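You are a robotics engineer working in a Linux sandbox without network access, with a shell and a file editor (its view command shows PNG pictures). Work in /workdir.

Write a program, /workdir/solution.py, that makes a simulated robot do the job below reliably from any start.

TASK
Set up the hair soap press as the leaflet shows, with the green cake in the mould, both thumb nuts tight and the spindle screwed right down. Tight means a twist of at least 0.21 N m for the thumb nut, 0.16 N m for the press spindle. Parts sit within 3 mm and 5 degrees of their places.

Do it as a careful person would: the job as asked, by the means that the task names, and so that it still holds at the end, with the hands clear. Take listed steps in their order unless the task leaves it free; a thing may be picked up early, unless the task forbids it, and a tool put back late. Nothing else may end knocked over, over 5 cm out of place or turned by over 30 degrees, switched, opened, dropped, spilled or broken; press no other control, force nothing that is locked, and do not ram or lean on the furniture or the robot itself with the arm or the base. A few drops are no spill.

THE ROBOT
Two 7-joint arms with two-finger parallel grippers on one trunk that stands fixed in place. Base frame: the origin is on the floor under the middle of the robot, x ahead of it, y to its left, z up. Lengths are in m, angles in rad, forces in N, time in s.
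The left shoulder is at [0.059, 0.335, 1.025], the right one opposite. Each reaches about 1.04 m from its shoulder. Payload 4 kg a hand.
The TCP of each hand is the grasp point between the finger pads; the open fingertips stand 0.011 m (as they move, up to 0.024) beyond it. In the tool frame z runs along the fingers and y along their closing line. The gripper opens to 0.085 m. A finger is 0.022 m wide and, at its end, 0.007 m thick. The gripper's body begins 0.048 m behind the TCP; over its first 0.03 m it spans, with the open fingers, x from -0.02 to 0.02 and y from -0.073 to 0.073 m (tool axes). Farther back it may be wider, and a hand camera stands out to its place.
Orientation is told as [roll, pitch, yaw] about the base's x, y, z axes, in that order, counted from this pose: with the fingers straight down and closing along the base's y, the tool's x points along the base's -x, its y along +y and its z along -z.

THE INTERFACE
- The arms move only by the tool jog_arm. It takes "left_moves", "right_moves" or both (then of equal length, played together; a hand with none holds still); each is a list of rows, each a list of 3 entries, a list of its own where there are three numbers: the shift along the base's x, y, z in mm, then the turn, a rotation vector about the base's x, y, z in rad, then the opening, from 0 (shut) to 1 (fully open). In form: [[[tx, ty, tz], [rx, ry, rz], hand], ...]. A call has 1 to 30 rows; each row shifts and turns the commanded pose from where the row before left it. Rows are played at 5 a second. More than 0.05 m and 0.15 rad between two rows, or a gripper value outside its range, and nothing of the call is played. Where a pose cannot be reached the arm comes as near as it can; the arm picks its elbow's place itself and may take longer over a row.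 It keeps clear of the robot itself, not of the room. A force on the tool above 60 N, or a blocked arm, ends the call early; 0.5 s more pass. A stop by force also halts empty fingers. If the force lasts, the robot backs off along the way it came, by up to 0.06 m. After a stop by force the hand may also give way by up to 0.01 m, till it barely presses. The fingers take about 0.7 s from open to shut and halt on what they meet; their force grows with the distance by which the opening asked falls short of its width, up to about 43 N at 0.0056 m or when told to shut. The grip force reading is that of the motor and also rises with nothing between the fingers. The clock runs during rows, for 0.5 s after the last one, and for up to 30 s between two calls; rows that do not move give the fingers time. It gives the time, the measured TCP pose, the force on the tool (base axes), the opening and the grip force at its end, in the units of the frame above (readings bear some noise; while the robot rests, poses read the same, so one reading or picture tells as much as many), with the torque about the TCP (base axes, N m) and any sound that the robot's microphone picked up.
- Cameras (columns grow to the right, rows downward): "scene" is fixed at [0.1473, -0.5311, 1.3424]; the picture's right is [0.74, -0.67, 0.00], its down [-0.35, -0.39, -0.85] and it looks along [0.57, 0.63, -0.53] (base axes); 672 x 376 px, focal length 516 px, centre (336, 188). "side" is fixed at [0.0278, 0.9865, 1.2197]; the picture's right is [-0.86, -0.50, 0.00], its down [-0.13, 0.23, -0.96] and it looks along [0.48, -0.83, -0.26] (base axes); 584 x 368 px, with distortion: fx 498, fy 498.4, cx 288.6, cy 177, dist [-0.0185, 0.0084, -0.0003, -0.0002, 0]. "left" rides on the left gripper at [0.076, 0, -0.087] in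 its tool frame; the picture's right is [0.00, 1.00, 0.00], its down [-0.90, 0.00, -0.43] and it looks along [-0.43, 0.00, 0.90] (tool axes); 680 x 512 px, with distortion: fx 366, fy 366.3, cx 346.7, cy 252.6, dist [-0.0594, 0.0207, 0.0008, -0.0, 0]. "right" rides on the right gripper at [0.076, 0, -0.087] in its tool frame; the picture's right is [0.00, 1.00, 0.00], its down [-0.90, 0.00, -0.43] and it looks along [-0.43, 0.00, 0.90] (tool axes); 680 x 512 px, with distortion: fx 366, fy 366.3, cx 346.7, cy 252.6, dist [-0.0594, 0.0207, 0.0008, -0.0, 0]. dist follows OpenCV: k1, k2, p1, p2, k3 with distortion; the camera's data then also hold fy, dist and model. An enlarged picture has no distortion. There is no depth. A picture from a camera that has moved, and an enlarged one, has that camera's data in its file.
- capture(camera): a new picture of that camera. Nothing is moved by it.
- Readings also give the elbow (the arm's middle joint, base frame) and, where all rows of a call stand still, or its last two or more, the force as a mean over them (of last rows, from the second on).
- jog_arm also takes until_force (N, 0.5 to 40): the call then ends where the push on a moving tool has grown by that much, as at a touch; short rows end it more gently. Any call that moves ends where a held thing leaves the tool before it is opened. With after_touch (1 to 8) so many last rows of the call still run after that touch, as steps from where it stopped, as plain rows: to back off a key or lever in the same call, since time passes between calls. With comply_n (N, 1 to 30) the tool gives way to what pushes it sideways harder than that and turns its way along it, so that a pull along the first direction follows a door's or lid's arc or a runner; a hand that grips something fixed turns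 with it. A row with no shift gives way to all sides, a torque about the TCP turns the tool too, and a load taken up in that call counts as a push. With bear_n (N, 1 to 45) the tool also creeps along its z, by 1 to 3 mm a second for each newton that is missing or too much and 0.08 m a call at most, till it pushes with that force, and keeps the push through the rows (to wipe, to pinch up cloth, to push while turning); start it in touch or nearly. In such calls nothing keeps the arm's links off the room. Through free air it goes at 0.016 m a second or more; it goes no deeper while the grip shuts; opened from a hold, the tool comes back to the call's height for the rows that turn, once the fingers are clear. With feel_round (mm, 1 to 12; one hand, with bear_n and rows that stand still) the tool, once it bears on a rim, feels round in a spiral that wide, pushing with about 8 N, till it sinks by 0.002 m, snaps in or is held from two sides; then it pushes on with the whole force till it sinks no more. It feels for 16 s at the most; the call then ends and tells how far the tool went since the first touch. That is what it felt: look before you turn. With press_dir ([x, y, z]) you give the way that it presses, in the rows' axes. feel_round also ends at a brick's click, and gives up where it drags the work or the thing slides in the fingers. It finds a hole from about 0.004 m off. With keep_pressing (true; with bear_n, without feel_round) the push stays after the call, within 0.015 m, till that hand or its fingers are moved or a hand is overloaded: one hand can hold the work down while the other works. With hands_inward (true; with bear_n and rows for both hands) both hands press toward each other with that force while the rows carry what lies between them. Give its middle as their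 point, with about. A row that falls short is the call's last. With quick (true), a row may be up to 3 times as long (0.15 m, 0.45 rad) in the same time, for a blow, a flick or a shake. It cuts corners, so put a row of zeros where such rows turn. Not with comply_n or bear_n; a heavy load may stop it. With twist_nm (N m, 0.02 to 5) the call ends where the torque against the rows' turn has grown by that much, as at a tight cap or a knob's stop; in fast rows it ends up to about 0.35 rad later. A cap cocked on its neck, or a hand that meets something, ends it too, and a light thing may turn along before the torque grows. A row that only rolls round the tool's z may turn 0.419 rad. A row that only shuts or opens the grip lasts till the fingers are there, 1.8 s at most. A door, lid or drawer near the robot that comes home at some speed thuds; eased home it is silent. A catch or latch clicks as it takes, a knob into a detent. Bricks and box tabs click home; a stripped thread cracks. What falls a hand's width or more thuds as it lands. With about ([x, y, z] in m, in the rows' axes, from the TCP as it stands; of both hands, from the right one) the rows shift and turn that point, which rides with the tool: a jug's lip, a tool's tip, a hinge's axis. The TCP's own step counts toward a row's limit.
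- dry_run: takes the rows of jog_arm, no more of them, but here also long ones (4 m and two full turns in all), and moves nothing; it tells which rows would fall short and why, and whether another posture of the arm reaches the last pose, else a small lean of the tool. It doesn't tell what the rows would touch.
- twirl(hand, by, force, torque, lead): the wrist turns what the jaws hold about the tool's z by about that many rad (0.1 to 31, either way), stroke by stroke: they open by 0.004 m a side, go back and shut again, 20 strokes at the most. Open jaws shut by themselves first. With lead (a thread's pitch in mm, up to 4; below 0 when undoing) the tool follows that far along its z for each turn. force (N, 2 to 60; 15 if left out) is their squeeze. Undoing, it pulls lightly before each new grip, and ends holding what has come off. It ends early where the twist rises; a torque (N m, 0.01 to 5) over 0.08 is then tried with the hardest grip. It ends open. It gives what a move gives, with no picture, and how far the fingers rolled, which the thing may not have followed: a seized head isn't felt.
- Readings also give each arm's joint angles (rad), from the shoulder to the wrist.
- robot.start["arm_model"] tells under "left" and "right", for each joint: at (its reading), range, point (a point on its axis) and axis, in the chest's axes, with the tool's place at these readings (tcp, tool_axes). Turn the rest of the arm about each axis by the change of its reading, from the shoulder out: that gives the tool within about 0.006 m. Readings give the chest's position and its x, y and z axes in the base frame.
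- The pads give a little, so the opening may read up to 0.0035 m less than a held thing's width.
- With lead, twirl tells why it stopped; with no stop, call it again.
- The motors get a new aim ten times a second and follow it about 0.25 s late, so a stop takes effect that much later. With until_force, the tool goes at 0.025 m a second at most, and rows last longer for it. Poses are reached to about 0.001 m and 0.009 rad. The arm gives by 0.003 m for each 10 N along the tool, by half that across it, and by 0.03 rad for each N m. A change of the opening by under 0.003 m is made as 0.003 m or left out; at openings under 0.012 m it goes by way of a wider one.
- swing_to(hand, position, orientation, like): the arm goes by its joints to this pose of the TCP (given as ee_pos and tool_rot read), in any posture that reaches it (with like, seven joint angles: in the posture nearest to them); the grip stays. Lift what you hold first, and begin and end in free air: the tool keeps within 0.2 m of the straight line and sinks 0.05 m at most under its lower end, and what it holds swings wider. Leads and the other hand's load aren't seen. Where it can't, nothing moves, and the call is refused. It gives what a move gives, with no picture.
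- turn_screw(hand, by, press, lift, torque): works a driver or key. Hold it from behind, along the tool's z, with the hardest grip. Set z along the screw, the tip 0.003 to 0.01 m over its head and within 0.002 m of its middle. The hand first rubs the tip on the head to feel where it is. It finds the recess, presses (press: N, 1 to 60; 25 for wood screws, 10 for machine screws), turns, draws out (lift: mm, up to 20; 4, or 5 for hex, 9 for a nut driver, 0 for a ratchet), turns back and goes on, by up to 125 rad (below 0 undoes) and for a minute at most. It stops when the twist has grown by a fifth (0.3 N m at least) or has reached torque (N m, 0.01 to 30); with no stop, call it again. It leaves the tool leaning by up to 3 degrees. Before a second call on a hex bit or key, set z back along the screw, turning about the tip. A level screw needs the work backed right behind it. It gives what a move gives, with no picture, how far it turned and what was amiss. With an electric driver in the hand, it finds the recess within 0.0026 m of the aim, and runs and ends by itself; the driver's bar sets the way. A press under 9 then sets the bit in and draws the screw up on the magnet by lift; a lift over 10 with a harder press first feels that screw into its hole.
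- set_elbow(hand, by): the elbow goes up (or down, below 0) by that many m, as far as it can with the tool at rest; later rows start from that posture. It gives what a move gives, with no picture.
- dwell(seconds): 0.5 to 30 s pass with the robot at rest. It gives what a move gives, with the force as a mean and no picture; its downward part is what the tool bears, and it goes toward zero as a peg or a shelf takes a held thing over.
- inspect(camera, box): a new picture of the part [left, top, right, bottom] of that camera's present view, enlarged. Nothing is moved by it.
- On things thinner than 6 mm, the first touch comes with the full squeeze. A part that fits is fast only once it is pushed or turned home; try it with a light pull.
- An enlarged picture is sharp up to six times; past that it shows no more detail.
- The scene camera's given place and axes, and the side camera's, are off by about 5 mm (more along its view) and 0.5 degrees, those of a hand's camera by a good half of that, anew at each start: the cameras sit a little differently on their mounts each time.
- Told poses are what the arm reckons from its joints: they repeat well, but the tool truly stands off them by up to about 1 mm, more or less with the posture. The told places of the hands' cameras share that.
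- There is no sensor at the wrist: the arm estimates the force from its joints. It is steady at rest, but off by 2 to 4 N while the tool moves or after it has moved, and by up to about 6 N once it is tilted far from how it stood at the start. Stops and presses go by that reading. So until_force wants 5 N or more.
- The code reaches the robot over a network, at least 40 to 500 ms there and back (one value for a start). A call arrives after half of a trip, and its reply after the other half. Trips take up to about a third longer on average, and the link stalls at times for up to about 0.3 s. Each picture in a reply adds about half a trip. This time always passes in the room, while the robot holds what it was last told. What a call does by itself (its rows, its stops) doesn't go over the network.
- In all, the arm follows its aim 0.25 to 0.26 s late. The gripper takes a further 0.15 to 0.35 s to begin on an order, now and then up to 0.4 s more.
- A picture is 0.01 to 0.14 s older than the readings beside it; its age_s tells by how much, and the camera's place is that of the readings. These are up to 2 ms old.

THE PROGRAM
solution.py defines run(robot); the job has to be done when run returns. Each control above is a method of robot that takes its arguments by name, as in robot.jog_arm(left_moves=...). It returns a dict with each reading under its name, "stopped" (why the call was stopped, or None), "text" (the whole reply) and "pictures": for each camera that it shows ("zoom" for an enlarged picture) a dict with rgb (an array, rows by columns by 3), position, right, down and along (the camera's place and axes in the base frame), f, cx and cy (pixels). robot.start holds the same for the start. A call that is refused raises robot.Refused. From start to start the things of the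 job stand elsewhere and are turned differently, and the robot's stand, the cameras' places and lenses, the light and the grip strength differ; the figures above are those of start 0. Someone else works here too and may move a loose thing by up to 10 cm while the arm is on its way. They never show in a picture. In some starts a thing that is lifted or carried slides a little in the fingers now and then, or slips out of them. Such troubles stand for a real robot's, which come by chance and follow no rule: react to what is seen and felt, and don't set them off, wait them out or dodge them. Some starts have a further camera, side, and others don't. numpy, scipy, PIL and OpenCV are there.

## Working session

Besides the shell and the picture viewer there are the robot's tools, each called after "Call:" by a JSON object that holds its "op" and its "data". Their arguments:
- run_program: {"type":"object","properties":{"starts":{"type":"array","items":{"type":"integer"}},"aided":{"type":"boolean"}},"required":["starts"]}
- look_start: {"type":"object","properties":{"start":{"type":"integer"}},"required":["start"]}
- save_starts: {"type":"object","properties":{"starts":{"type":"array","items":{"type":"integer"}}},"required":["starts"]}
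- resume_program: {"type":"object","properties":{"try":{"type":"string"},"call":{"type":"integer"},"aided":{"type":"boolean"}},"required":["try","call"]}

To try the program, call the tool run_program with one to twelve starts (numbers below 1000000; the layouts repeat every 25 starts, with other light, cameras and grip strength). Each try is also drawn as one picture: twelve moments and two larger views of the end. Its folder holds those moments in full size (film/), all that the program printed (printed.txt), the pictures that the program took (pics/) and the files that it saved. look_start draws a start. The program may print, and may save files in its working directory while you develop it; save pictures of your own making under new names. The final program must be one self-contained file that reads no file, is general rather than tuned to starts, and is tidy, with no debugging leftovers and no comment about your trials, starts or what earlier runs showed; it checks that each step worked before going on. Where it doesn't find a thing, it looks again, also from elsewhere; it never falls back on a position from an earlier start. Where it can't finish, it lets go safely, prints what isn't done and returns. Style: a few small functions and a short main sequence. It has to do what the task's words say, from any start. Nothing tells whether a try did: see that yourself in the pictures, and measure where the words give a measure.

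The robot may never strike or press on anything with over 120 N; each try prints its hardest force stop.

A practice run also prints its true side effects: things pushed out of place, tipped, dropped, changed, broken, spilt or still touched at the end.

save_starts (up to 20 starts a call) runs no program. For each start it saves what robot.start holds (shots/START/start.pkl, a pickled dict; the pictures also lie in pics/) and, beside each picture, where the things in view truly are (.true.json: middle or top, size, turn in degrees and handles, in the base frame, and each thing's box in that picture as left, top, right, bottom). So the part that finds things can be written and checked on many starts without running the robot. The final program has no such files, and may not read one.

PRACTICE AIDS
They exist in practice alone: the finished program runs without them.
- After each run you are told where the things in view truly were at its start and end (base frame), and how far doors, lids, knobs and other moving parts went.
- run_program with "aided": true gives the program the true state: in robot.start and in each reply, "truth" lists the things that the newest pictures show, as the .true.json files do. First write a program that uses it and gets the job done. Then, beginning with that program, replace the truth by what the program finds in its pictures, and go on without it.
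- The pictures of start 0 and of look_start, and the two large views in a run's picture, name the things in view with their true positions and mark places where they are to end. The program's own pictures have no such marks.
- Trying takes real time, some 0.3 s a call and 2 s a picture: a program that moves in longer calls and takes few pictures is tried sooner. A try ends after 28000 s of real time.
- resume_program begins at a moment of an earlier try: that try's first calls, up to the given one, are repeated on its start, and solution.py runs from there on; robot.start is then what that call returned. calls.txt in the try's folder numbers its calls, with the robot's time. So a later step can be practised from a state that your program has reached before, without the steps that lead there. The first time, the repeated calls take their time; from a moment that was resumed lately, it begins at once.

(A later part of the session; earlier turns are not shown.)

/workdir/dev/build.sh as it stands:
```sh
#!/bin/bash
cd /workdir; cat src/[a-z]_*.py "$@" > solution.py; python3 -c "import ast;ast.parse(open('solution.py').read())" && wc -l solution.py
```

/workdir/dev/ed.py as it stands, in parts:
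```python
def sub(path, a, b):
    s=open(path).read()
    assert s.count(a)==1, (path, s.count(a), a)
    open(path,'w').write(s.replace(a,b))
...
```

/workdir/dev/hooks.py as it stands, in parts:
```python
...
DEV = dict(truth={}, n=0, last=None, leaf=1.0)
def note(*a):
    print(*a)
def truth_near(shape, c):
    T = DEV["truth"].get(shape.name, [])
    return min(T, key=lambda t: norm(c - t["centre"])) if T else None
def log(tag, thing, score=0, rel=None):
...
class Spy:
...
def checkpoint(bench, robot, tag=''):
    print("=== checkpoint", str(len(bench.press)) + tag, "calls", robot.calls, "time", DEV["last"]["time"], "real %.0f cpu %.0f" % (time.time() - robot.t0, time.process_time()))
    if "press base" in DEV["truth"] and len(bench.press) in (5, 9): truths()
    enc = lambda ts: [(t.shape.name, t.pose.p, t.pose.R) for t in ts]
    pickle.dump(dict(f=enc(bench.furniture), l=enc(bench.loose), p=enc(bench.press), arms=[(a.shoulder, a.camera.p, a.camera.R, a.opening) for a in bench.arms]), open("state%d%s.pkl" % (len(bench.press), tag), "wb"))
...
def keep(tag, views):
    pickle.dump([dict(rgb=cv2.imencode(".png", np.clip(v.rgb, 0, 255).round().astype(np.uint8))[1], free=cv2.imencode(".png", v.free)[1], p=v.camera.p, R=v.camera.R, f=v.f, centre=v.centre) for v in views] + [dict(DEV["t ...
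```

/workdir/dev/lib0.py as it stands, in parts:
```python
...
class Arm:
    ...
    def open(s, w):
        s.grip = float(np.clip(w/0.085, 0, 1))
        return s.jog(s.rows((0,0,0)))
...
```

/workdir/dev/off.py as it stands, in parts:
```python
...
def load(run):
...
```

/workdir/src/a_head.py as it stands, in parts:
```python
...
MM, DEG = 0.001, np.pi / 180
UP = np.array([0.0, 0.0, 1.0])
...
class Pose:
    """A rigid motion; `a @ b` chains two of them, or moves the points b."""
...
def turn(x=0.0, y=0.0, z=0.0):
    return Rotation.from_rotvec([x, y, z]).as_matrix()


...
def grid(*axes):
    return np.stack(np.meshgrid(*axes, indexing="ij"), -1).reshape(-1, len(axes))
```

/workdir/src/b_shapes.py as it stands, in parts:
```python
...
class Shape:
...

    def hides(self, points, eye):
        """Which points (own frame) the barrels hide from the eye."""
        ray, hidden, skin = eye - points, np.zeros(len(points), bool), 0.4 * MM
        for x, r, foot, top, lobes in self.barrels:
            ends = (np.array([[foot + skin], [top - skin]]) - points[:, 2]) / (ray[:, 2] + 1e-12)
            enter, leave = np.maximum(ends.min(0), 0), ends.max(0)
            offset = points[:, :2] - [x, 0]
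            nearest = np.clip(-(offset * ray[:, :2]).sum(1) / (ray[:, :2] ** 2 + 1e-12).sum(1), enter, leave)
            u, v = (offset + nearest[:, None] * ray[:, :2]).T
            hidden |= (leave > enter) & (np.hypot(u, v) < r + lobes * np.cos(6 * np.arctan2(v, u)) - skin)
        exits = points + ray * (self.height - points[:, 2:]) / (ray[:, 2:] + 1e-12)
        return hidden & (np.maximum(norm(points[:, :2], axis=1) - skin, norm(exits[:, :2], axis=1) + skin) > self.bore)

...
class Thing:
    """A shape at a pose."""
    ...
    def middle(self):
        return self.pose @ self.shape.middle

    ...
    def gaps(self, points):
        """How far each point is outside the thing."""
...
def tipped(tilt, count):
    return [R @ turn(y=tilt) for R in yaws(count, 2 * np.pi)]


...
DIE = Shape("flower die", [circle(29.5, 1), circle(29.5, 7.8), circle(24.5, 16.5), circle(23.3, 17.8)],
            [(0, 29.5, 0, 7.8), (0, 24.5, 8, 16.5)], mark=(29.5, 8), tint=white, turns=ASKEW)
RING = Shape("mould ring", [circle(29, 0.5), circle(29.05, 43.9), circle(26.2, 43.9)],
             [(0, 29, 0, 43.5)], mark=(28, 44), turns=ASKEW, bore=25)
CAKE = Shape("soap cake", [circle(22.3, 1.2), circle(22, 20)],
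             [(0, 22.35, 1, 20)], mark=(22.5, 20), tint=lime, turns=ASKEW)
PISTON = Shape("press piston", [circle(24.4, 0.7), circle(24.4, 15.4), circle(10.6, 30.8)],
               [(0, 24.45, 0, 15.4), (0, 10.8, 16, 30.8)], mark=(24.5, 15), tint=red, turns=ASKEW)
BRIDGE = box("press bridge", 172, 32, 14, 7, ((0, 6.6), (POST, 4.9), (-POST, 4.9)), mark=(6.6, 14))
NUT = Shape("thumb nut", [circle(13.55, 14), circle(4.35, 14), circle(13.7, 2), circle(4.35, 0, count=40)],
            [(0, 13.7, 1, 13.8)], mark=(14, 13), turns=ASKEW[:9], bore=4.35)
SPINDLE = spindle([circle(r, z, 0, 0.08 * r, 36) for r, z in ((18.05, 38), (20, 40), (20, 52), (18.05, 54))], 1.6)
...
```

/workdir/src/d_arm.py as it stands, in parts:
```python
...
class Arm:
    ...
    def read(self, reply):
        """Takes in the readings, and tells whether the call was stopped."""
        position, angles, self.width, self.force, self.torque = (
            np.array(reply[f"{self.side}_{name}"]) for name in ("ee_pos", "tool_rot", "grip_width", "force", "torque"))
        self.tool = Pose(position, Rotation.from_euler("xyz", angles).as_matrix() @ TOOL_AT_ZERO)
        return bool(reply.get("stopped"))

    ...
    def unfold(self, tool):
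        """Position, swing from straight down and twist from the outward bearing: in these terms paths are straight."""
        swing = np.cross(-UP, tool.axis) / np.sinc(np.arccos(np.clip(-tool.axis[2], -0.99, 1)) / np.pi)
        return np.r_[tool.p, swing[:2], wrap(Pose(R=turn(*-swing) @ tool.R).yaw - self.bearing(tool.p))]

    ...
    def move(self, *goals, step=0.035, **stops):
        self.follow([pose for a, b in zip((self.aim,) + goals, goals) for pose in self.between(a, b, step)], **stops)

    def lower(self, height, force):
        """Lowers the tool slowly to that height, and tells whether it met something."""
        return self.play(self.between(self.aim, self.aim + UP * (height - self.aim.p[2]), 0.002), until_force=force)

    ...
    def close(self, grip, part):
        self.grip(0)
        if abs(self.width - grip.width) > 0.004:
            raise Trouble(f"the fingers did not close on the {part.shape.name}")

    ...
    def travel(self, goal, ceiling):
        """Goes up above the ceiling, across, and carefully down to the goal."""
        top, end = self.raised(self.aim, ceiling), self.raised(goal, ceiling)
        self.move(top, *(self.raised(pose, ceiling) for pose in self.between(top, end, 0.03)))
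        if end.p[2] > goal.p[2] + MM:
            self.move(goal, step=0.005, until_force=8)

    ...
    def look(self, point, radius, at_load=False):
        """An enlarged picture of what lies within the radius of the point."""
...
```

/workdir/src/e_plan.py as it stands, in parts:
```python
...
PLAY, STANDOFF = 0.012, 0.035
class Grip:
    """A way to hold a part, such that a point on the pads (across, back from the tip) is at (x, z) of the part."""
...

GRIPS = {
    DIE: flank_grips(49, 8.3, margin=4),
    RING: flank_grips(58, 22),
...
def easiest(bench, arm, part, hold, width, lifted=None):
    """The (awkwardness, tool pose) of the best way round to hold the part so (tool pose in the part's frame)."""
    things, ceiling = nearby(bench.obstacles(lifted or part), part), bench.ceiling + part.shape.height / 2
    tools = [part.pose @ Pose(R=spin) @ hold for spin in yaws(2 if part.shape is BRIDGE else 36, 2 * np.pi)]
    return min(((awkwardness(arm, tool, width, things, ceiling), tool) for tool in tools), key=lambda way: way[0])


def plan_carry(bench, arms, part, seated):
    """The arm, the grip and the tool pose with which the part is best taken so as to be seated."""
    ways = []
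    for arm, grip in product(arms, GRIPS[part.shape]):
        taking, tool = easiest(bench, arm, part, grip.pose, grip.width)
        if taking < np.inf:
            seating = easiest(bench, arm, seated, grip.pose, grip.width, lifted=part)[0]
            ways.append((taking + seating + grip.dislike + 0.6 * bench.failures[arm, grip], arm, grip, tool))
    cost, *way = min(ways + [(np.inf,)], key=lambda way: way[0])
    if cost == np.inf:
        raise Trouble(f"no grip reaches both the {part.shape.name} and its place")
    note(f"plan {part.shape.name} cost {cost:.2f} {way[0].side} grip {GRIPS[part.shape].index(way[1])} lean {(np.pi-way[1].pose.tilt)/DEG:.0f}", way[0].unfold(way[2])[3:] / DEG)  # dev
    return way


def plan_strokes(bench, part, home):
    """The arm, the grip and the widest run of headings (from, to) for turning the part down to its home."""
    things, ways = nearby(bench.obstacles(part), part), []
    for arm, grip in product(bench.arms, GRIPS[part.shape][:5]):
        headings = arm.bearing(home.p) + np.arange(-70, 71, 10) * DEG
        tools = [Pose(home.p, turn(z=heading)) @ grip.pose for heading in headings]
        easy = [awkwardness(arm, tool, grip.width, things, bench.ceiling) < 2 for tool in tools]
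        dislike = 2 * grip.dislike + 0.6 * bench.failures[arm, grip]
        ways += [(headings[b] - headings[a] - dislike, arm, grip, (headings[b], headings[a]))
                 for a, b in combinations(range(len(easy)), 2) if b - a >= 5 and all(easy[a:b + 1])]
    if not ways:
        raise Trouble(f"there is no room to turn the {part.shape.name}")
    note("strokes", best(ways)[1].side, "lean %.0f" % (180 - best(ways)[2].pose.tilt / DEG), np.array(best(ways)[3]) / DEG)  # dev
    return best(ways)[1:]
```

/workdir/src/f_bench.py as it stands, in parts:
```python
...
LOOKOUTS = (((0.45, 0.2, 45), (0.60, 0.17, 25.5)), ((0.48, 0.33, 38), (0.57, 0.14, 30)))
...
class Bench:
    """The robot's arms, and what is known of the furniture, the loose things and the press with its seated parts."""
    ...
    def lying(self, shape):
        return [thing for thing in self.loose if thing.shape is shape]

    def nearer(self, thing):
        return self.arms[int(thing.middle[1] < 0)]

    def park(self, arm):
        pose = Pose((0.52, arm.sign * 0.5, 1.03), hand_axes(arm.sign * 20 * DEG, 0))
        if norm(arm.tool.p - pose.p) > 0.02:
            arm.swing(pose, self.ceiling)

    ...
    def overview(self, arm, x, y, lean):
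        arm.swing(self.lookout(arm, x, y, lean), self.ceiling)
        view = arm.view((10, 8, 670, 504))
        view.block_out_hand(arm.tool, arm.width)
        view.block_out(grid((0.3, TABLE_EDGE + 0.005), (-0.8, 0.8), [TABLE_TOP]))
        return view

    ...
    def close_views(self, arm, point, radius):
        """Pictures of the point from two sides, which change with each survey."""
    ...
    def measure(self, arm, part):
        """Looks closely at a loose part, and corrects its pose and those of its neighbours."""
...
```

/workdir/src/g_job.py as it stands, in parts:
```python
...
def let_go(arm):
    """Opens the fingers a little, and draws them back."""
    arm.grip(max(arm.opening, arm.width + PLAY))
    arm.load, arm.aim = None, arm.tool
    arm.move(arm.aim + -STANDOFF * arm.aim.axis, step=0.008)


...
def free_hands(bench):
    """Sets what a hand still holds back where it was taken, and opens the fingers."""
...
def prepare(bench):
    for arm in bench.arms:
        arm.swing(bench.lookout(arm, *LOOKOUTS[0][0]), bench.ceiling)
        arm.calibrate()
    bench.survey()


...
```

```bash
cd /workdir; cp -r src /workdir/dev/src_v1
cat dev/ed.py; cd dev; cat > e10.py <<'E'
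from ed import *
sub(B, '''    def hides(self, points, eye):
        """Which points (own frame)''', '''    def resting(self, spot, R):
        """The pose in that turn with the middle over the spot and the lowest point level with it."""
        return Pose(spot - R @ self.middle * (1, 1, 0) - UP * min(0, (self.points @ R[2]).min()), R)

    def hides(self, points, eye):
        """Which points (own frame)''')
sub(E, '''GRIPS = {
''', '''def righting_grips(width, lowest, width_below, highest):
    """Grips from the side and from below, with the fingers' corner at the height `lowest` or `highest`."""
    return [grip for roll in (0, 180) for lean in (48, 60, 75, 90) for grip in (
        Grip(width, lean, (-11, 0), (lean / 9 - 5, lowest), roll),
        Grip(width_below, 180 - lean, (11, 0), (lean / 9 - 5, highest), roll))]


RIGHTING_GRIPS = {DIE: righting_grips(49, 8.3, 59, 12), RING: righting_grips(58, 15, 58, 29),
                  CAKE: righting_grips(45, 4, 45, 18), PISTON: righting_grips(22, 18, 49, 20),
                  NUT: righting_grips(28, 2.5, 28, 11.5), SPINDLE: righting_grips(42, 38, 42, 51), BRIDGE: []}
GRIPS = {
''')
old = open(E).read()
a, b = old.index('def plan_carry'), old.index('def plan_strokes')
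sub(E, old[a:b], '''def plan_carry(bench, arms, part, grips, goals):
    """The best arm, grip and tool pose for taking the part to the first of the goals that it can be taken to."""
    takes = [(*easiest(bench, arm, part, grip.pose, grip.width), arm, grip) for arm, grip in product(arms, grips)]
    for goal in goals:
        ways = [(taking + easiest(bench, arm, goal, grip.pose, grip.width, lifted=part)[0] + grip.dislike
                 + 0.6 * bench.failures[arm, grip], arm, grip, tool)
                for taking, tool, arm, grip in takes if taking < np.inf]
        cost, *way = min(ways + [(np.inf,)], key=lambda way: way[0])
        if cost < np.inf:
            note(f"plan {part.shape.name} cost {cost:.2f} {way[0].side} grip {grips.index(way[1])} lean {(np.pi-way[1].pose.tilt)/DEG:.0f} tilt {part.pose.tilt/DEG:.0f} -> {goal.pose.tilt/DEG:.0f}", way[0].unfold(way[2])[3:] / DEG, goal.pose.p)  # dev
            return *way, goal


def rests(bench, part, turns):
    """The part in each of these turns on the freest spot in either half of the board's front."""
    spots = []
    for half in (0.03, -0.21):
        places = bench.furniture[0].pose @ grid(np.arange(-0.21, -0.1, 0.02), half + np.arange(0, 0.19, 0.02), [0.009])
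        room = np.min([thing.gaps(places) for thing in bench.loose + bench.press if thing is not part], axis=0)
        spots += [places[room.argmax()]] * int(room.max() > part.shape.radius + 0.015)
    return [Thing(part.shape, part.shape.resting(spot, R)) for R in turns for spot in spots]


''')
E
PYTHONPATH=. python3 e10.py; cat > x9.py <<'E'

def grasp(bench, arm, grip, take, part):
    arm.opening = grip.width + PLAY
    bench.park(bench.arms[arm is bench.arms[0]])
    arm.travel(take + -STANDOFF * take.axis, bench.ceiling)
    keep("again", [arm.look(part.middle, part.shape.radius + 0.01)])
    arm.move(take, step=0.004, until_force=7)
    arm.close(grip, part)
    note("width", arm.width)
    arm.load, arm.taken_at = Thing(part.shape, take.inv @ part.pose + (arm.tool.inv @ take.p) * (1, 0, 1)), arm.aim
    bench.loose.remove(part)
    arm.move(arm.aim + UP * 0.03, step=0.008)

def set_down(bench, arm, grip, rest):
    put = easiest(bench, arm, rest, arm.load.pose.inv, grip.width)[1]
    arm.travel(put + UP * 0.01, bench.ceiling)
    s = arm.lower(put.p[2] - 2 * MM, 6)
    note("DOWN", s, (arm.tool.p - put.p) / MM, arm.force, arm.unfold(put)[3:] / DEG)
    rest.pose = arm.tool @ arm.load.pose
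    let_go(arm)
    bench.loose.append(rest)

def run(robot):
    robot = Spy(robot); bench = Bench(robot); DEV["bench"] = bench
    prepare(bench)
    rng = np.random.default_rng(int(robot.start["left_ee_pos"][2] * 1e4))
    parts = [bench.lying(s)[0] for s in (DIE, RING, CAKE, PISTON, NUT) if bench.lying(s)]
    for p in parts: bench.measure(bench.nearer(p), p)
    for stage, turns in enumerate((tipped(90 * DEG, 9), [turn(x=np.pi)])):
        for i, p in enumerate(parts):
            try:
                ts = [turns[k] for k in rng.permutation(len(turns))]
                way = plan_carry(bench, bench.arms, p, GRIPS[p.shape] + RIGHTING_GRIPS[p.shape], [Thing(p.shape, p.shape.resting(np.r_[p.middle[:2], .754], R)) for R in ts if bench.furniture[0].gaps(np.r_[p.middle[:2], .75][None] + .04 * grid((-1,1),(-1,1),[0])).max() < 0] + rests(bench, p, ts))
                if not way:
                    print("no way", p.shape.name); continue
                arm, grip, take, goal = way
                grasp(bench, arm, grip, take, p)
                set_down(bench, arm, grip, goal)
                parts[i] = p = goal
                views = bench.close_views(arm, p.middle, p.shape.radius / 2 + 0.06)
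                keep("fallen_" + p.shape.name.split()[-1], views)
                log("SET", p); print("   R", p.pose.axis)
                t = truth_near(p.shape, p.middle)
                R = p.pose.R
                if abs(t["tilt"] - p.pose.tilt / DEG) > 10:
                    R = turn(*np.cross(UP, p.pose.axis) / norm(np.cross(UP, p.pose.axis)) * (t["tilt"] * DEG - p.pose.tilt)) @ R
                p.pose = Pose(t["centre"] - R @ (UP * p.shape.height / 2), R)
            except bench.troubles as e:
                print("Trouble", e); free_hands(bench)
        for L in LOOKOUTS:
            keep("fsurvey", [bench.overview(arm, *l) for l in L for arm in bench.arms])
        checkpoint(bench, robot, "s%d" % stage)
E
cd ..; dev/build.sh dev/hooks.py dev/x9.py
```

```text
def sub(path, a, b):
    s=open(path).read()
    assert s.count(a)==1, (path, s.count(a), a)
    open(path,'w').write(s.replace(a,b))
A,B,C,D,E,F,G=('/workdir/src/'+n+'.py' for n in ('a_head','b_shapes','c_vision','d_arm','e_plan','f_bench','g_job'))
H='/workdir/dev/hooks.py'
1328 solution.py
```

Call:
{"op": "run_program", "data": {"starts": [0,5,9,12], "aided": true}}

```text
start 0: the program ran to its end; ended at 549 s after 194 calls; force stops 0; side effects: none; picture: runs/041_start0/film.png
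truly, at the start (base frame, m): press base middle [0.714, -0.005, 0.808], turned -88.0 degrees; flower die middle [0.552, 0.172, 0.763], turned 88.0 degrees; mould ring middle [0.719, 0.179, 0.776], turned -90.0 degrees; soap cake middle [0.52, 0.066, 0.765], turned -153.0 degrees; press piston middle [0.729, 0.267, 0.77], turned -54.0 degrees; press bridge middle [0.588, 0.024, 0.761], turned -90.0 degrees; thumb nut middle [0.585, -0.125, 0.761], turned -5.0 degrees; thumb nut middle [0.591, -0.186, 0.761], turned 134.0 degrees; press spindle middle [0.717, -0.242, 0.766], turned -162.0 degrees; shampoo bar middle [0.638, -0.29, 0.755], turned -94.0 degrees
truly, at the end (base frame, m): press base middle [0.714, -0.005, 0.808], turned -88.0 degrees; flower die middle [0.552, 0.172, 0.763], turned 88.0 degrees; mould ring middle [0.722, 0.179, 0.776], turned -25.0 degrees; soap cake middle [0.52, 0.066, 0.765], turned -153.0 degrees; press piston middle [0.629, 0.235, 0.77], turned -20.0 degrees; press bridge middle [0.588, 0.024, 0.761], turned -90.0 degrees; thumb nut middle [0.585, -0.125, 0.761], turned -5.0 degrees; thumb nut middle [0.653, 0.131, 0.761], turned -128.0 degrees; press spindle middle [0.717, -0.242, 0.766], turned -162.0 degrees; parts stand middle [0.732, -0.156, 0.766], turned -90.0 degrees; shampoo bar middle [0.638, -0.29, 0.755], turned -94.0 degrees; hair oil carton middle [0.758, -0.285, 0.756], turned -94.0 degrees; work board middle [0.778, 0.023, 0.749], turned -90.0 degrees; green mailer left inner wall middle [0.658, -0.401, 0.746], turned to 0.0 degrees (shut 90.0, open 0.0); green mailer left wall top middle [0.658, -0.435, 0.746], turned to 0.0 degrees (shut 90.0, open 0.0); green mailer left front ear middle [0.572, -0.48, 0.746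], turned to -0.0 degrees (shut 90.0, open 0.0)
truly, parts that move: green mailer left inner wall turns from 90 (shut) to 0 (open) degrees: 0 at the start, 0 to 0 on the way, 0 at the end; green mailer left front ear turns from 90 (shut) to 0 (open) degrees: -0 at the start, -0 to -0 on the way, -0 at the end; green mailer left wall top turns from 90 (shut) to 0 (open) degrees: 0 at the start, 0 to 0 on the way, 0 at the end; green mailer left outer wall turns from 90 (shut) to 0 (open) degrees: -0 at the start, -0 to -0 on the way, -0 at the end; green mailer front wall turns from 90 (shut) to 0 (open) degrees: 0 at the start, 0 to 0 on the way, 0 at the end; green mailer right front ear turns from 90 (shut) to 0 (open) degrees: -0 at the start, -0 to -0 on the way, -0 at the end; green mailer left back ear turns from 90 (shut) to 0 (open) degrees: 0 at the start, 0 to 0 on the way, 0 at the end
[0.3631, 0.609, 0.94]
   [74 joints left] [-0.72  1.79 -1.17  2.03  0.19 -1.23  1.4 ] elbow [0.363, 0.6093, 0.937]
width 0.022
   [75 joints left] [-0.72  1.73 -1.22  2.07  0.12 -1.25  1.42] elbow [0.3671, 0.6109, 0.9629]
DOWN False [ 0.53  0.11 -0.32] [-1.6 -0.4  3.9] [-29.29  15.69   4.75]
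SET press piston 0.00 [631 236 778] tilt 89.8 err [-0.  -1.5 -1.1] tilt 90
   R [1. 0. 0.]
plan thumb nut cost 1.98 left grip 9 lean 75 tilt 0 -> 90 [ -3.09 -74.94  42.91] [0.64 0.13 0.77]
   [86 joints left] [ 0.81  1.47 -0.78  1.42 -0.8  -1.7   0.72] elbow [0.354, 0.0329, 1.0719]
   [88 joints left] [ 0.77  1.49 -0.77  1.35 -0.76 -1.63  0.76] elbow [0.366, 0.0431, 1.0629]
   [89 joints left] [ 0.77  1.49 -0.77  1.35 -0.76 -1.63  0.76] elbow [0.366, 0.0431, 1.0629]
width 0.028
   [90 joints left] [ 0.76  1.43 -0.78  1.39 -0.79 -1.64  0.78] elbow [0.3659, 0.0481, 1.088]
DOWN False [ 0.68 -1.48  0.37] [-1.2 -1.   4.7] [-9.64 11.49 57.74]
SET thumb nut 0.00 [651 134 768] tilt 89.8 err [-1.4  1.8 -0. ] tilt 90
   R [0.76 0.65 0.  ]
=== checkpoint 1s0 calls 123 time 346.5 real 231 cpu 64
no way flower die
plan mould ring cost 5.20 left grip 18 lean 105 tilt 90 -> 180 [ 10.26 -31.79 -82.12] [0.72 0.18 0.8 ]
width 0.0581
   [133 joints left] [-0.49  1.73 -1.26  0.64  0.05  1.35  1.84] elbow [0.4219, 0.5361, 0.9641]
   [134 joints left] [-0.49  1.74 -1.25  0.62  0.05  1.35  1.86] elbow [0.422, 0.5339, 0.9581]
DOWN True [-0.6  -0.29  0.69] [-3.4 -0.9  1.9] [-75.   -0.  -77.9]
   [135 joints left] [-0.49  1.74 -1.25  0.62  0.05  1.35  1.86] elbow [0.422, 0.5339, 0.9581]
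   [136 joints left] [-0.52  1.73 -1.25  0.57  0.04  1.44  1.86] elbow [0.4179, 0.5429, 0.9631]
SET mould ring 0.00 [722 179 777] tilt 179.8 err [-0.5 -0.3  0.7] tilt 180
   R [ 0. -0. -1.]
no way soap cake
plan press piston cost 3.04 left grip 6 lean 132 tilt 90 -> 180 [  8.13 -42.4    6.4 ] [0.63 0.24 0.78]
width 0.0486
DOWN False [-1.07  0.59  0.53] [-4.9 -1.   4. ] [-45.11  16.42  79.1 ]
SET press piston 0.00 [629 236 770] tilt 179.8 err [ 0.2  1.  -0. ] tilt 180
   R [-0. -0. -1.]
plan thumb nut cost 3.80 left grip 16 lean 120 tilt 90 -> 180 [  19.44  -23.14 -119.5 ] [0.65 0.13 0.77]
width 0.0276
   [162 joints left] [ 1.41  1.07  1.13  1.9   0.5   0.07 -1.71] elbow [0.1299, -0.035, 1.2232]
DOWN False [ 0.72 -1.16  1.22] [-0.1 -1.6  6.3] [ 20.52 -56.38  39.7 ]
SET thumb nut 0.00 [653 131 762] tilt 179.8 err [-0.2 -0.1  1.3] tilt 180
   R [ 0.  0. -1.]
=== checkpoint 1s1 calls 194 time 548.6 real 320 cpu 78

start 5: the program ran to its end; ended at 532 s after 193 calls; force stops 0; side effects: none; picture: runs/041_start5/film.png
truly, at the start (base frame, m): press base middle [0.707, 0.088, 0.808], turned -88.0 degrees; flower die middle [0.567, 0.228, 0.763], turned -5.0 degrees; mould ring middle [0.706, 0.243, 0.776], turned -88.0 degrees; soap cake middle [0.558, 0.299, 0.765], turned -176.0 degrees; press piston middle [0.762, 0.348, 0.768], turned 39.0 degrees; press bridge middle [0.529, 0.033, 0.761], turned -96.0 degrees; thumb nut middle [0.667, -0.094, 0.761], turned 55.0 degrees; thumb nut middle [0.63, -0.153, 0.761], turned -20.0 degrees; press spindle middle [0.754, -0.161, 0.775], turned -46.0 degrees; shampoo bar middle [0.638, -0.24, 0.755], turned -94.0 degrees; work board middle [0.772, 0.09, 0.749], turned -88.0 degrees
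truly, at the end (base frame, m): press base middle [0.707, 0.088, 0.808], turned -88.0 degrees; flower die middle [0.568, 0.243, 0.763], turned -7.0 degrees; mould ring middle [0.571, -0.127, 0.776], turned 0.0 degrees; soap cake middle [0.558, 0.299, 0.765], turned -176.0 degrees; press piston middle [0.76, 0.349, 0.768], turned 39.0 degrees; press bridge middle [0.529, 0.033, 0.761], turned -96.0 degrees; thumb nut middle [0.667, -0.094, 0.761], turned 55.0 degrees; thumb nut middle [0.56, 0.192, 0.761], turned -32.0 degrees; press spindle middle [0.754, -0.161, 0.775], turned -46.0 degrees; shampoo bar middle [0.638, -0.24, 0.755], turned -94.0 degrees; parts stand middle [0.734, -0.091, 0.766], turned -88.0 degrees; hair oil carton middle [0.758, -0.235, 0.756], turned -94.0 degrees; work board middle [0.772, 0.09, 0.749], turned -88.0 degrees; green mailer left inner wall middle [0.658, -0.351, 0.746], turned to 0.0 degrees (shut 90.0, open 0.0); green mailer left wall top middle [0.658, -0.385, 0.746], turned to 0.0 degrees (shut 90.0, open 0.0); green mailer left front ear middle [0.571, -0.43, 0.746], turned to -0.0 degrees (shut 90.0, open 0.0)
truly, parts that move: green mailer left inner wall turns from 90 (shut) to 0 (open) degrees: 0 at the start, 0 to 0 on the way, 0 at the end; green mailer left front ear turns from 90 (shut) to 0 (open) degrees: -0 at the start, -0 to -0 on the way, -0 at the end; green mailer left wall top turns from 90 (shut) to 0 (open) degrees: 0 at the start, 0 to 0 on the way, 0 at the end; green mailer left outer wall turns from 90 (shut) to 0 (open) degrees: -0 at the start, -0 to -0 on the way, -0 at the end; green mailer front wall turns from 90 (shut) to 0 (open) degrees: 0 at the start, 0 to 0 on the way, 0 at the end; green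 mailer right front ear turns from 90 (shut) to 0 (open) degrees: -0 at the start, -0 to -0 on the way, -0 at the end
739, 0.443, 1.3691]
Trouble the left arm fell short
   [76 joints left] [-0.45  0.62 -0.76  2.53 -0.45 -0.94  0.56] elbow [0.2749, 0.4429, 1.3689]
   [77 joints left] [-0.45  0.62 -0.76  2.53 -0.45 -0.94  0.56] elbow [0.2739, 0.4428, 1.3688]
   [78 jog_arm] left hand out of reach, approached as far as the arm can: row 1 (row 1: joint 4 at its end (1 is at the shoulder); short by 0.004 m and 0.0 rad)
   [78 joints left] [-0.59  0.73 -0.99  2.53 -0.58 -1.03  0.76] elbow [0.2851, 0.491, 1.342]
plan press piston cost 1.14 left grip 5 lean 48 tilt 21 -> 90 [-25.28 -49.92  -4.36] [0.56 0.21 0.78]
width 0.0216
   [85 joints left] [0.98 0.94 0.61 1.23 0.27 1.37 0.65] elbow [0.2561, 0.049, 1.2689]
   [86 joints left] [0.96 1.11 0.56 1.26 0.24 1.21 0.53] elbow [0.2811, 0.0221, 1.2072]
Trouble the left arm was stopped on its way
   [87 joints left] [0.96 1.11 0.56 1.26 0.24 1.21 0.53] elbow [0.2821, 0.0221, 1.207]
plan thumb nut cost 1.76 left grip 7 lean 60 tilt 0 -> 90 [-40.26 -44.49  -1.64] [0.56 0.19 0.77]
width 0.0281
DOWN True [ 0.71 -0.36  0.51] [ 0.4 -1.4  0.9] [-29.54   5.21  94.05]
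SET thumb nut 0.00 [560 192 768] tilt 90.3 err [1.1 0.3 0.3] tilt 90
   R [ 0.18  0.98 -0.01]
=== checkpoint 1s0 calls 131 time 365.2 real 237 cpu 60
no way flower die
plan mould ring cost 2.70 left grip 20 lean 90 tilt 90 -> 180 [ -9.34   3.45 -11.7 ] [ 0.57 -0.13  0.8 ]
width 0.0581
   [142 joints left] [ 1.73  1.73  1.06  1.29  0.66  0.76 -2.4 ] elbow [0.003, -0.081, 0.9531]
   [143 joints left] [ 1.73  1.73  1.06  1.29  0.66  0.76 -2.4 ] elbow [0.0028, -0.0811, 0.954]
   [144 joints left] [ 1.73  1.74  1.06  1.27  0.65  0.76 -2.41] elbow [0.0052, -0.0801, 0.9471]
DOWN True [-0.7  -0.08  0.79] [ 2.4 -1.9  4.1] [ 15.63 -88.63  53.15]
   [145 joints left] [ 1.73  1.74  1.06  1.28  0.65  0.76 -2.41] elbow [0.0052, -0.0801, 0.9471]
   [146 joints left] [ 1.76  1.69  0.96  1.29  0.74  0.85 -2.46] elbow [-0.0112, -0.0806, 0.9689]
SET mould ring 0.00 [ 571 -127  777] tilt 180.0 err [-0.4 -0.1  0.7] tilt 180
   R [-0. -0. -1.]
no way soap cake
no way press piston
plan thumb nut cost 2.96 right grip 10 lean 105 tilt 90 -> 180 [14.43 -2.75 33.77] [0.56 0.19 0.77]
width 0.0276
   [159 joints right] [ 1.22  1.18 -0.09  0.9   1.4   1.52  1.07] elbow [0.1969, 0.0329, 1.1869]
DOWN True [ 0.81  0.11 11.73] [ 0.2 -1.2  5.8] [-25.65 -70.48 112.22]
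SET thumb nut 0.00 [560 192 773] tilt 179.7 err [-0.1  0.1 11.8] tilt 180
   R [ 0. -0. -1.]
=== checkpoint 1s1 calls 193 time 531.2 real 312 cpu 69

start 9: the program ran to its end; ended at 570 s after 229 calls; force stops 0; side effects: none; picture: runs/041_start9/film.png
truly, at the start (base frame, m): press base middle [0.73, 0.088, 0.808], turned -87.0 degrees; flower die middle [0.61, 0.181, 0.763], turned 171.0 degrees; mould ring middle [0.581, 0.282, 0.773], turned 60.0 degrees; soap cake middle [0.687, 0.284, 0.761], turned 141.0 degrees; press piston middle [0.769, 0.287, 0.766], turned -26.0 degrees; press bridge middle [0.593, 0.019, 0.761], turned -90.0 degrees; thumb nut middle [0.655, -0.104, 0.761], turned 116.0 degrees; thumb nut middle [0.592, -0.136, 0.761], turned 101.0 degrees; press spindle middle [0.812, -0.199, 0.775], turned 53.0 degrees; shampoo bar middle [0.638, -0.29, 0.755], turned -94.0 degrees
truly, at the end (base frame, m): press base middle [0.73, 0.088, 0.808], turned -87.0 degrees; flower die middle [0.62, 0.144, 0.763], turned -107.0 degrees; mould ring middle [0.56, 0.334, 0.767], turned 71.0 degrees; soap cake middle [0.574, -0.19, 0.765], turned -100.0 degrees; press piston middle [0.653, 0.23, 0.77], turned 51.0 degrees; press bridge middle [0.593, 0.019, 0.761], turned -90.0 degrees; thumb nut middle [0.655, -0.104, 0.761], turned 116.0 degrees; thumb nut middle [0.594, -0.135, 0.761], turned -122.0 degrees; press spindle middle [0.812, -0.199, 0.775], turned 53.0 degrees; shampoo bar middle [0.638, -0.29, 0.755], turned -94.0 degrees; parts stand middle [0.738, -0.16, 0.766], turned -90.0 degrees; hair oil carton middle [0.758, -0.285, 0.756], turned -94.0 degrees; work board middle [0.783, 0.02, 0.749], turned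 -90.0 degrees; green mailer left inner wall middle [0.658, -0.401, 0.746], turned to 0.0 degrees (shut 90.0, open 0.0); green mailer left wall top middle [0.658, -0.435, 0.746], turned to 0.0 degrees (shut 90.0, open 0.0); green mailer left front ear middle [0.571, -0.48, 0.746], turned to -0.0 degrees (shut 90.0, open 0.0)
truly, parts that move: green mailer left inner wall turns from 90 (shut) to 0 (open) degrees: 0 at the start, 0 to 0 on the way, 0 at the end; green mailer left front ear turns from 90 (shut) to 0 (open) degrees: -0 at the start, -0 to -0 on the way, -0 at the end; green mailer left wall top turns from 90 (shut) to 0 (open) degrees: 0 at the start, 0 to 0 on the way, 0 at the end; green mailer left outer wall turns from 90 (shut) to 0 (open) degrees: -0 at the start, -0 to -0 on the way, -0 at the end; green mailer front wall turns from 90 (shut) to 0 (open) degrees: 0 at the start, 0 to 0 on the way, 0 at the end; green mailer right front ear turns from 90 (shut) to 0 (open) degrees: -0 at the start, -0 to -0 on the way, -0 at the end; green mailer left back ear turns from 90 (shut) to 0 (open) degrees: 0 at the start, 0 to 0 on the way, 0 at the end
120 tilt 180 -> 180 [ 38.79 -45.78  -0.36] [0.62 0.14 0.77]
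   [143 joints right] [ 1.12  1.09  0.62  1.93  0.25 -0.87 -0.68] elbow [0.2292, 0.004, 1.2181]
   [145 joints right] [ 1.09  1.14  0.6   1.81  0.24 -0.81 -0.69] elbow [0.2419, 0.0079, 1.1981]
   [146 joints right] [ 1.09  1.14  0.6   1.81  0.24 -0.81 -0.69] elbow [0.2419, 0.0079, 1.1981]
width 0.0587
   [147 joints right] [ 1.1   1.07  0.61  1.83  0.29 -0.76 -0.71] elbow [0.235, -0.0027, 1.225]
   [149 joints right] [ 1.1   1.11  0.61  1.82  0.25 -0.79 -0.71] elbow [0.236, 0.006, 1.2072]
   [150 joints right] [ 1.1   1.14  0.61  1.81  0.23 -0.81 -0.7 ] elbow [0.239, 0.01, 1.196]
DOWN False [-0.58 -0.11  0.2 ] [ 1.6 -2.3 -0.9] [ 38.57 -45.96  -0.64]
   [151 joints right] [ 1.1   1.15  0.61  1.81  0.23 -0.81 -0.7 ] elbow [0.24, 0.0099, 1.195]
   [152 joints right] [ 1.12  1.09  0.61  1.93  0.23 -0.87 -0.67] elbow [0.2279, 0.0039, 1.2169]
SET flower die 0.00 [619 145 763] tilt 179.9 err [-0.6  0.9  0.1] tilt 180
   R [-0.  0. -1.]
no way mould ring
plan soap cake cost 2.90 left grip 18 lean 105 tilt 91 -> 180 [14.28 10.19 -8.52] [ 0.57 -0.19  0.77]
width 0.0444
   [166 joints left] [ 1.78  1.69  1.22  1.71 -0.33 -0.32 -1.32] elbow [-0.017, -0.08, 0.969]
   [167 joints left] [ 1.78  1.71  1.22  1.7  -0.35 -0.32 -1.32] elbow [-0.017, -0.0788, 0.962]
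DOWN True [0.98 0.32 2.23] [-2.6  2.5 -0.9] [-25.65 -70.48  26.09]
   [168 joints left] [ 1.78  1.71  1.22  1.71 -0.35 -0.32 -1.32] elbow [-0.0171, -0.0789, 0.963]
SET soap cake 0.00 [ 573 -190  766] tilt 179.8 err [-0.7  0.2  1.2] tilt 180
   R [ 0.  0. -1.]
plan press piston cost 3.57 right grip 16 lean 120 tilt 90 -> 180 [-30.7    7.17  42.05] [0.65 0.23 0.78]
   [176 joints right] [ 0.43  1.2  -0.32  0.41  0.7   1.93  0.51] elbow [0.418, -0.172, 1.1801]
width 0.0488
DOWN False [ 0.58 -0.05  1.39] [ 0.5 -2.2  2. ] [ 45.96 -38.57   6.39]
   [187 joints right] [ 1.21  0.8   0.49  1.73 -0.12 -0.21 -0.34] elbow [0.1731, -0.049, 1.317]
SET press piston 0.00 [652 230 771] tilt 179.5 err [-0.6 -0.   0.9] tilt 180
   R [ 0.01  0.01 -1.  ]
plan thumb nut cost 4.31 right grip 8 lean 120 tilt 90 -> 180 [ 19.1  -23.12  19.89] [ 0.59 -0.14  0.77]
width 0.0275
   [197 joints right] [1.51 0.9  1.07 2.04 1.23 0.2  0.75] elbow [0.0888, 0.001, 1.2831]
DOWN False [-0.35  0.81  0.04] [ 2.2 -0.4  1.9] [-20.52 -56.38 138.5 ]
SET thumb nut 0.00 [ 594 -134  761] tilt 179.9 err [-0.3  0.8  0.1] tilt 180
   R [ 0. -0. -1.]
=== checkpoint 1s1 calls 229 time 569.2 real 329 cpu 70

start 12: the program ran to its end; ended at 546 s after 199 calls; force stops 0; side effects: none; picture: runs/041_start12/film.png
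truly, at the start (base frame, m): press base middle [0.735, -0.097, 0.808], turned -14.0 degrees; flower die middle [0.566, 0.174, 0.763], turned -117.0 degrees; mould ring middle [0.797, 0.166, 0.776], turned -9.0 degrees; soap cake middle [0.701, 0.194, 0.761], turned 86.0 degrees; press piston middle [0.632, 0.065, 0.77], turned -103.0 degrees; press bridge middle [0.595, -0.074, 0.761], turned -88.0 degrees; thumb nut middle [0.616, -0.223, 0.761], turned -136.0 degrees; thumb nut middle [0.562, -0.241, 0.761], turned 138.0 degrees; press spindle middle [0.746, -0.249, 0.788], turned -88.0 degrees; shampoo bar middle [0.638, -0.39, 0.755], turned -94.0 degrees; parts stand middle [0.746, -0.249, 0.766], turned -88.0 degrees; hair oil carton middle [0.758, -0.385, 0.756], turned -94.0 degrees; green mailer left inner wall middle [0.658, -0.501, 0.746], turned to 0.0 degrees (shut 90.0, open 0.0)
truly, at the end (base frame, m): press base middle [0.735, -0.097, 0.808], turned -14.0 degrees; flower die middle [0.566, 0.174, 0.763], turned -117.0 degrees; mould ring middle [0.644, -0.282, 0.776], turned 89.0 degrees; soap cake middle [0.668, 0.141, 0.776], turned -150.0 degrees; press piston middle [0.634, 0.061, 0.77], turned 67.0 degrees; press bridge middle [0.595, -0.074, 0.761], turned -88.0 degrees; thumb nut middle [0.619, -0.222, 0.768], turned 70.0 degrees; thumb nut middle [0.562, -0.241, 0.761], turned 138.0 degrees; press spindle middle [0.746, -0.249, 0.788], turned -88.0 degrees; parts stand middle [0.746, -0.249, 0.766], turned -88.0 degrees; work board middle [0.785, -0.068, 0.749], turned -88.0 degrees; shampoo bar middle [0.638, -0.39, 0.755], turned -94.0 degrees; hair oil carton middle [0.758, -0.385, 0.756], turned -94.0 degrees; leaflet middle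 [0.949, -0.063, 0.887], turned -88.0 degrees
truly, parts that move: green mailer left inner wall turns from 90 (shut) to 0 (open) degrees: 0 at the start, 0 to 0 on the way, 0 at the end; green mailer left front ear turns from 90 (shut) to 0 (open) degrees: -0 at the start, -0 to -0 on the way, -0 at the end; green mailer left wall top turns from 90 (shut) to 0 (open) degrees: 0 at the start, 0 to 0 on the way, 0 at the end; green mailer left outer wall turns from 90 (shut) to 0 (open) degrees: -0 at the start, -0 to -0 on the way, -0 at the end; green mailer front wall turns from 90 (shut) to 0 (open) degrees: 0 at the start, 0 to 0 on the way, 0 at the end; green mailer left back ear turns from 90 (shut) to 0 (open) degrees: 0 at the start, 0 to 0 on the way, 0 at the end
.13 0.48 1.2  0.39 0.98 0.99] elbow [0.258, 0.0041, 1.2022]
DOWN False [ 0.48 -1.04 -0.51] [-2.2  2.  -0.6] [ 32.46 -28.14 -88.43]
   [94 joints left] [1.04 1.13 0.48 1.2  0.39 0.98 0.99] elbow [0.258, 0.003, 1.2011]
   [95 joints left] [1.07 1.09 0.47 1.18 0.39 1.04 0.99] elbow [0.2432, 0.003, 1.2159]
SET press piston 0.00 [633  65 778] tilt 90.1 err [ 0.4  3.1 -1.1] tilt 90
   R [-0.5  -0.86 -0.  ]
plan thumb nut cost 2.62 right grip 7 lean 60 tilt 0 -> 90 [-15.67 -57.92 -27.17] [ 0.62 -0.22  0.77]
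width 0.0275
   [108 joints right] [ 1.19  0.89  1.36  1.86  2.1  -0.71  0.2 ] elbow [0.1941, -0.0283, 1.285]
   [109 joints right] [ 1.19  0.89  1.36  1.86  2.1  -0.71  0.19] elbow [0.1929, -0.0271, 1.2851]
   [110 joints right] [ 1.06  1.02  1.08  1.94  1.73 -0.47  0.46] elbow [0.2431, -0.019, 1.2421]
   [111 joints right] [ 1.05  1.03  1.05  1.94  1.69 -0.45  0.49] elbow [0.2481, -0.0191, 1.2369]
DOWN True [ 0.78  0.28 -0.64] [ 0.3  0.2 -0.1] [-10.26 -28.19 147.66]
   [112 joints right] [ 1.05  1.03  1.05  1.94  1.69 -0.45  0.49] elbow [0.2481, -0.0191, 1.2369]
   [113 joints right] [ 1.12  0.97  1.12  1.98  1.8  -0.48  0.4 ] elbow [0.2201, -0.019, 1.259]
   [114 joints right] [ 1.2   0.98  1.58  2.06  1.66 -0.96 -2.17] elbow [0.1991, -0.0059, 1.255]
SET thumb nut 0.00 [ 617 -222  767] tilt 90.1 err [-2.1  0.1 -1. ] tilt 90
   R [-0.94  0.34 -0.  ]
=== checkpoint 1s0 calls 141 time 394.3 real 250 cpu 59
no way flower die
plan mould ring cost 2.90 right grip 18 lean 105 tilt 90 -> 180 [-22.94  -9.43  51.38] [ 0.64 -0.28  0.8 ]
width 0.058
   [151 joints right] [-1.19  1.78 -1.26  1.82  0.47  0.17  1.43] elbow [0.207, -0.7162, 0.943]
   [152 joints right] [-1.19  1.81 -1.26  1.8   0.48  0.18  1.45] elbow [0.2039, -0.714, 0.9298]
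DOWN False [ 0.15 -0.19 -0.15] [ 1.5 -2.9  3.8] [ 57.45 -48.21  45.68]
   [153 joints right] [-1.19  1.82 -1.26  1.8   0.48  0.18  1.45] elbow [0.2039, -0.713, 0.9279]
   [154 joints right] [-1.27  1.8  -1.26  1.83  0.48  0.24  1.46] elbow [0.1709, -0.7261, 0.9341]
SET mould ring 0.00 [ 644 -282  776] tilt 179.9 err [-0.5  0.2 -0.2] tilt 180
   R [ 0.  0. -1.]
no way soap cake
plan press piston cost 3.29 left grip 16 lean 120 tilt 90 -> 180 [-35.49  -0.42  78.45] [0.63 0.06 0.78]
width 0.0483
DOWN False [-0.09  0.6  -0.98] [-2.1 -0.4  2.8] [-30.   -51.96  -4.55]
SET press piston 0.00 [633  62 768] tilt 179.6 err [-1.1  1.5 -1.5] tilt 180
   R [-0.   -0.01 -1.  ]
no way thumb nut
=== checkpoint 1s1 calls 199 time 545.5 real 318 cpu 69
```

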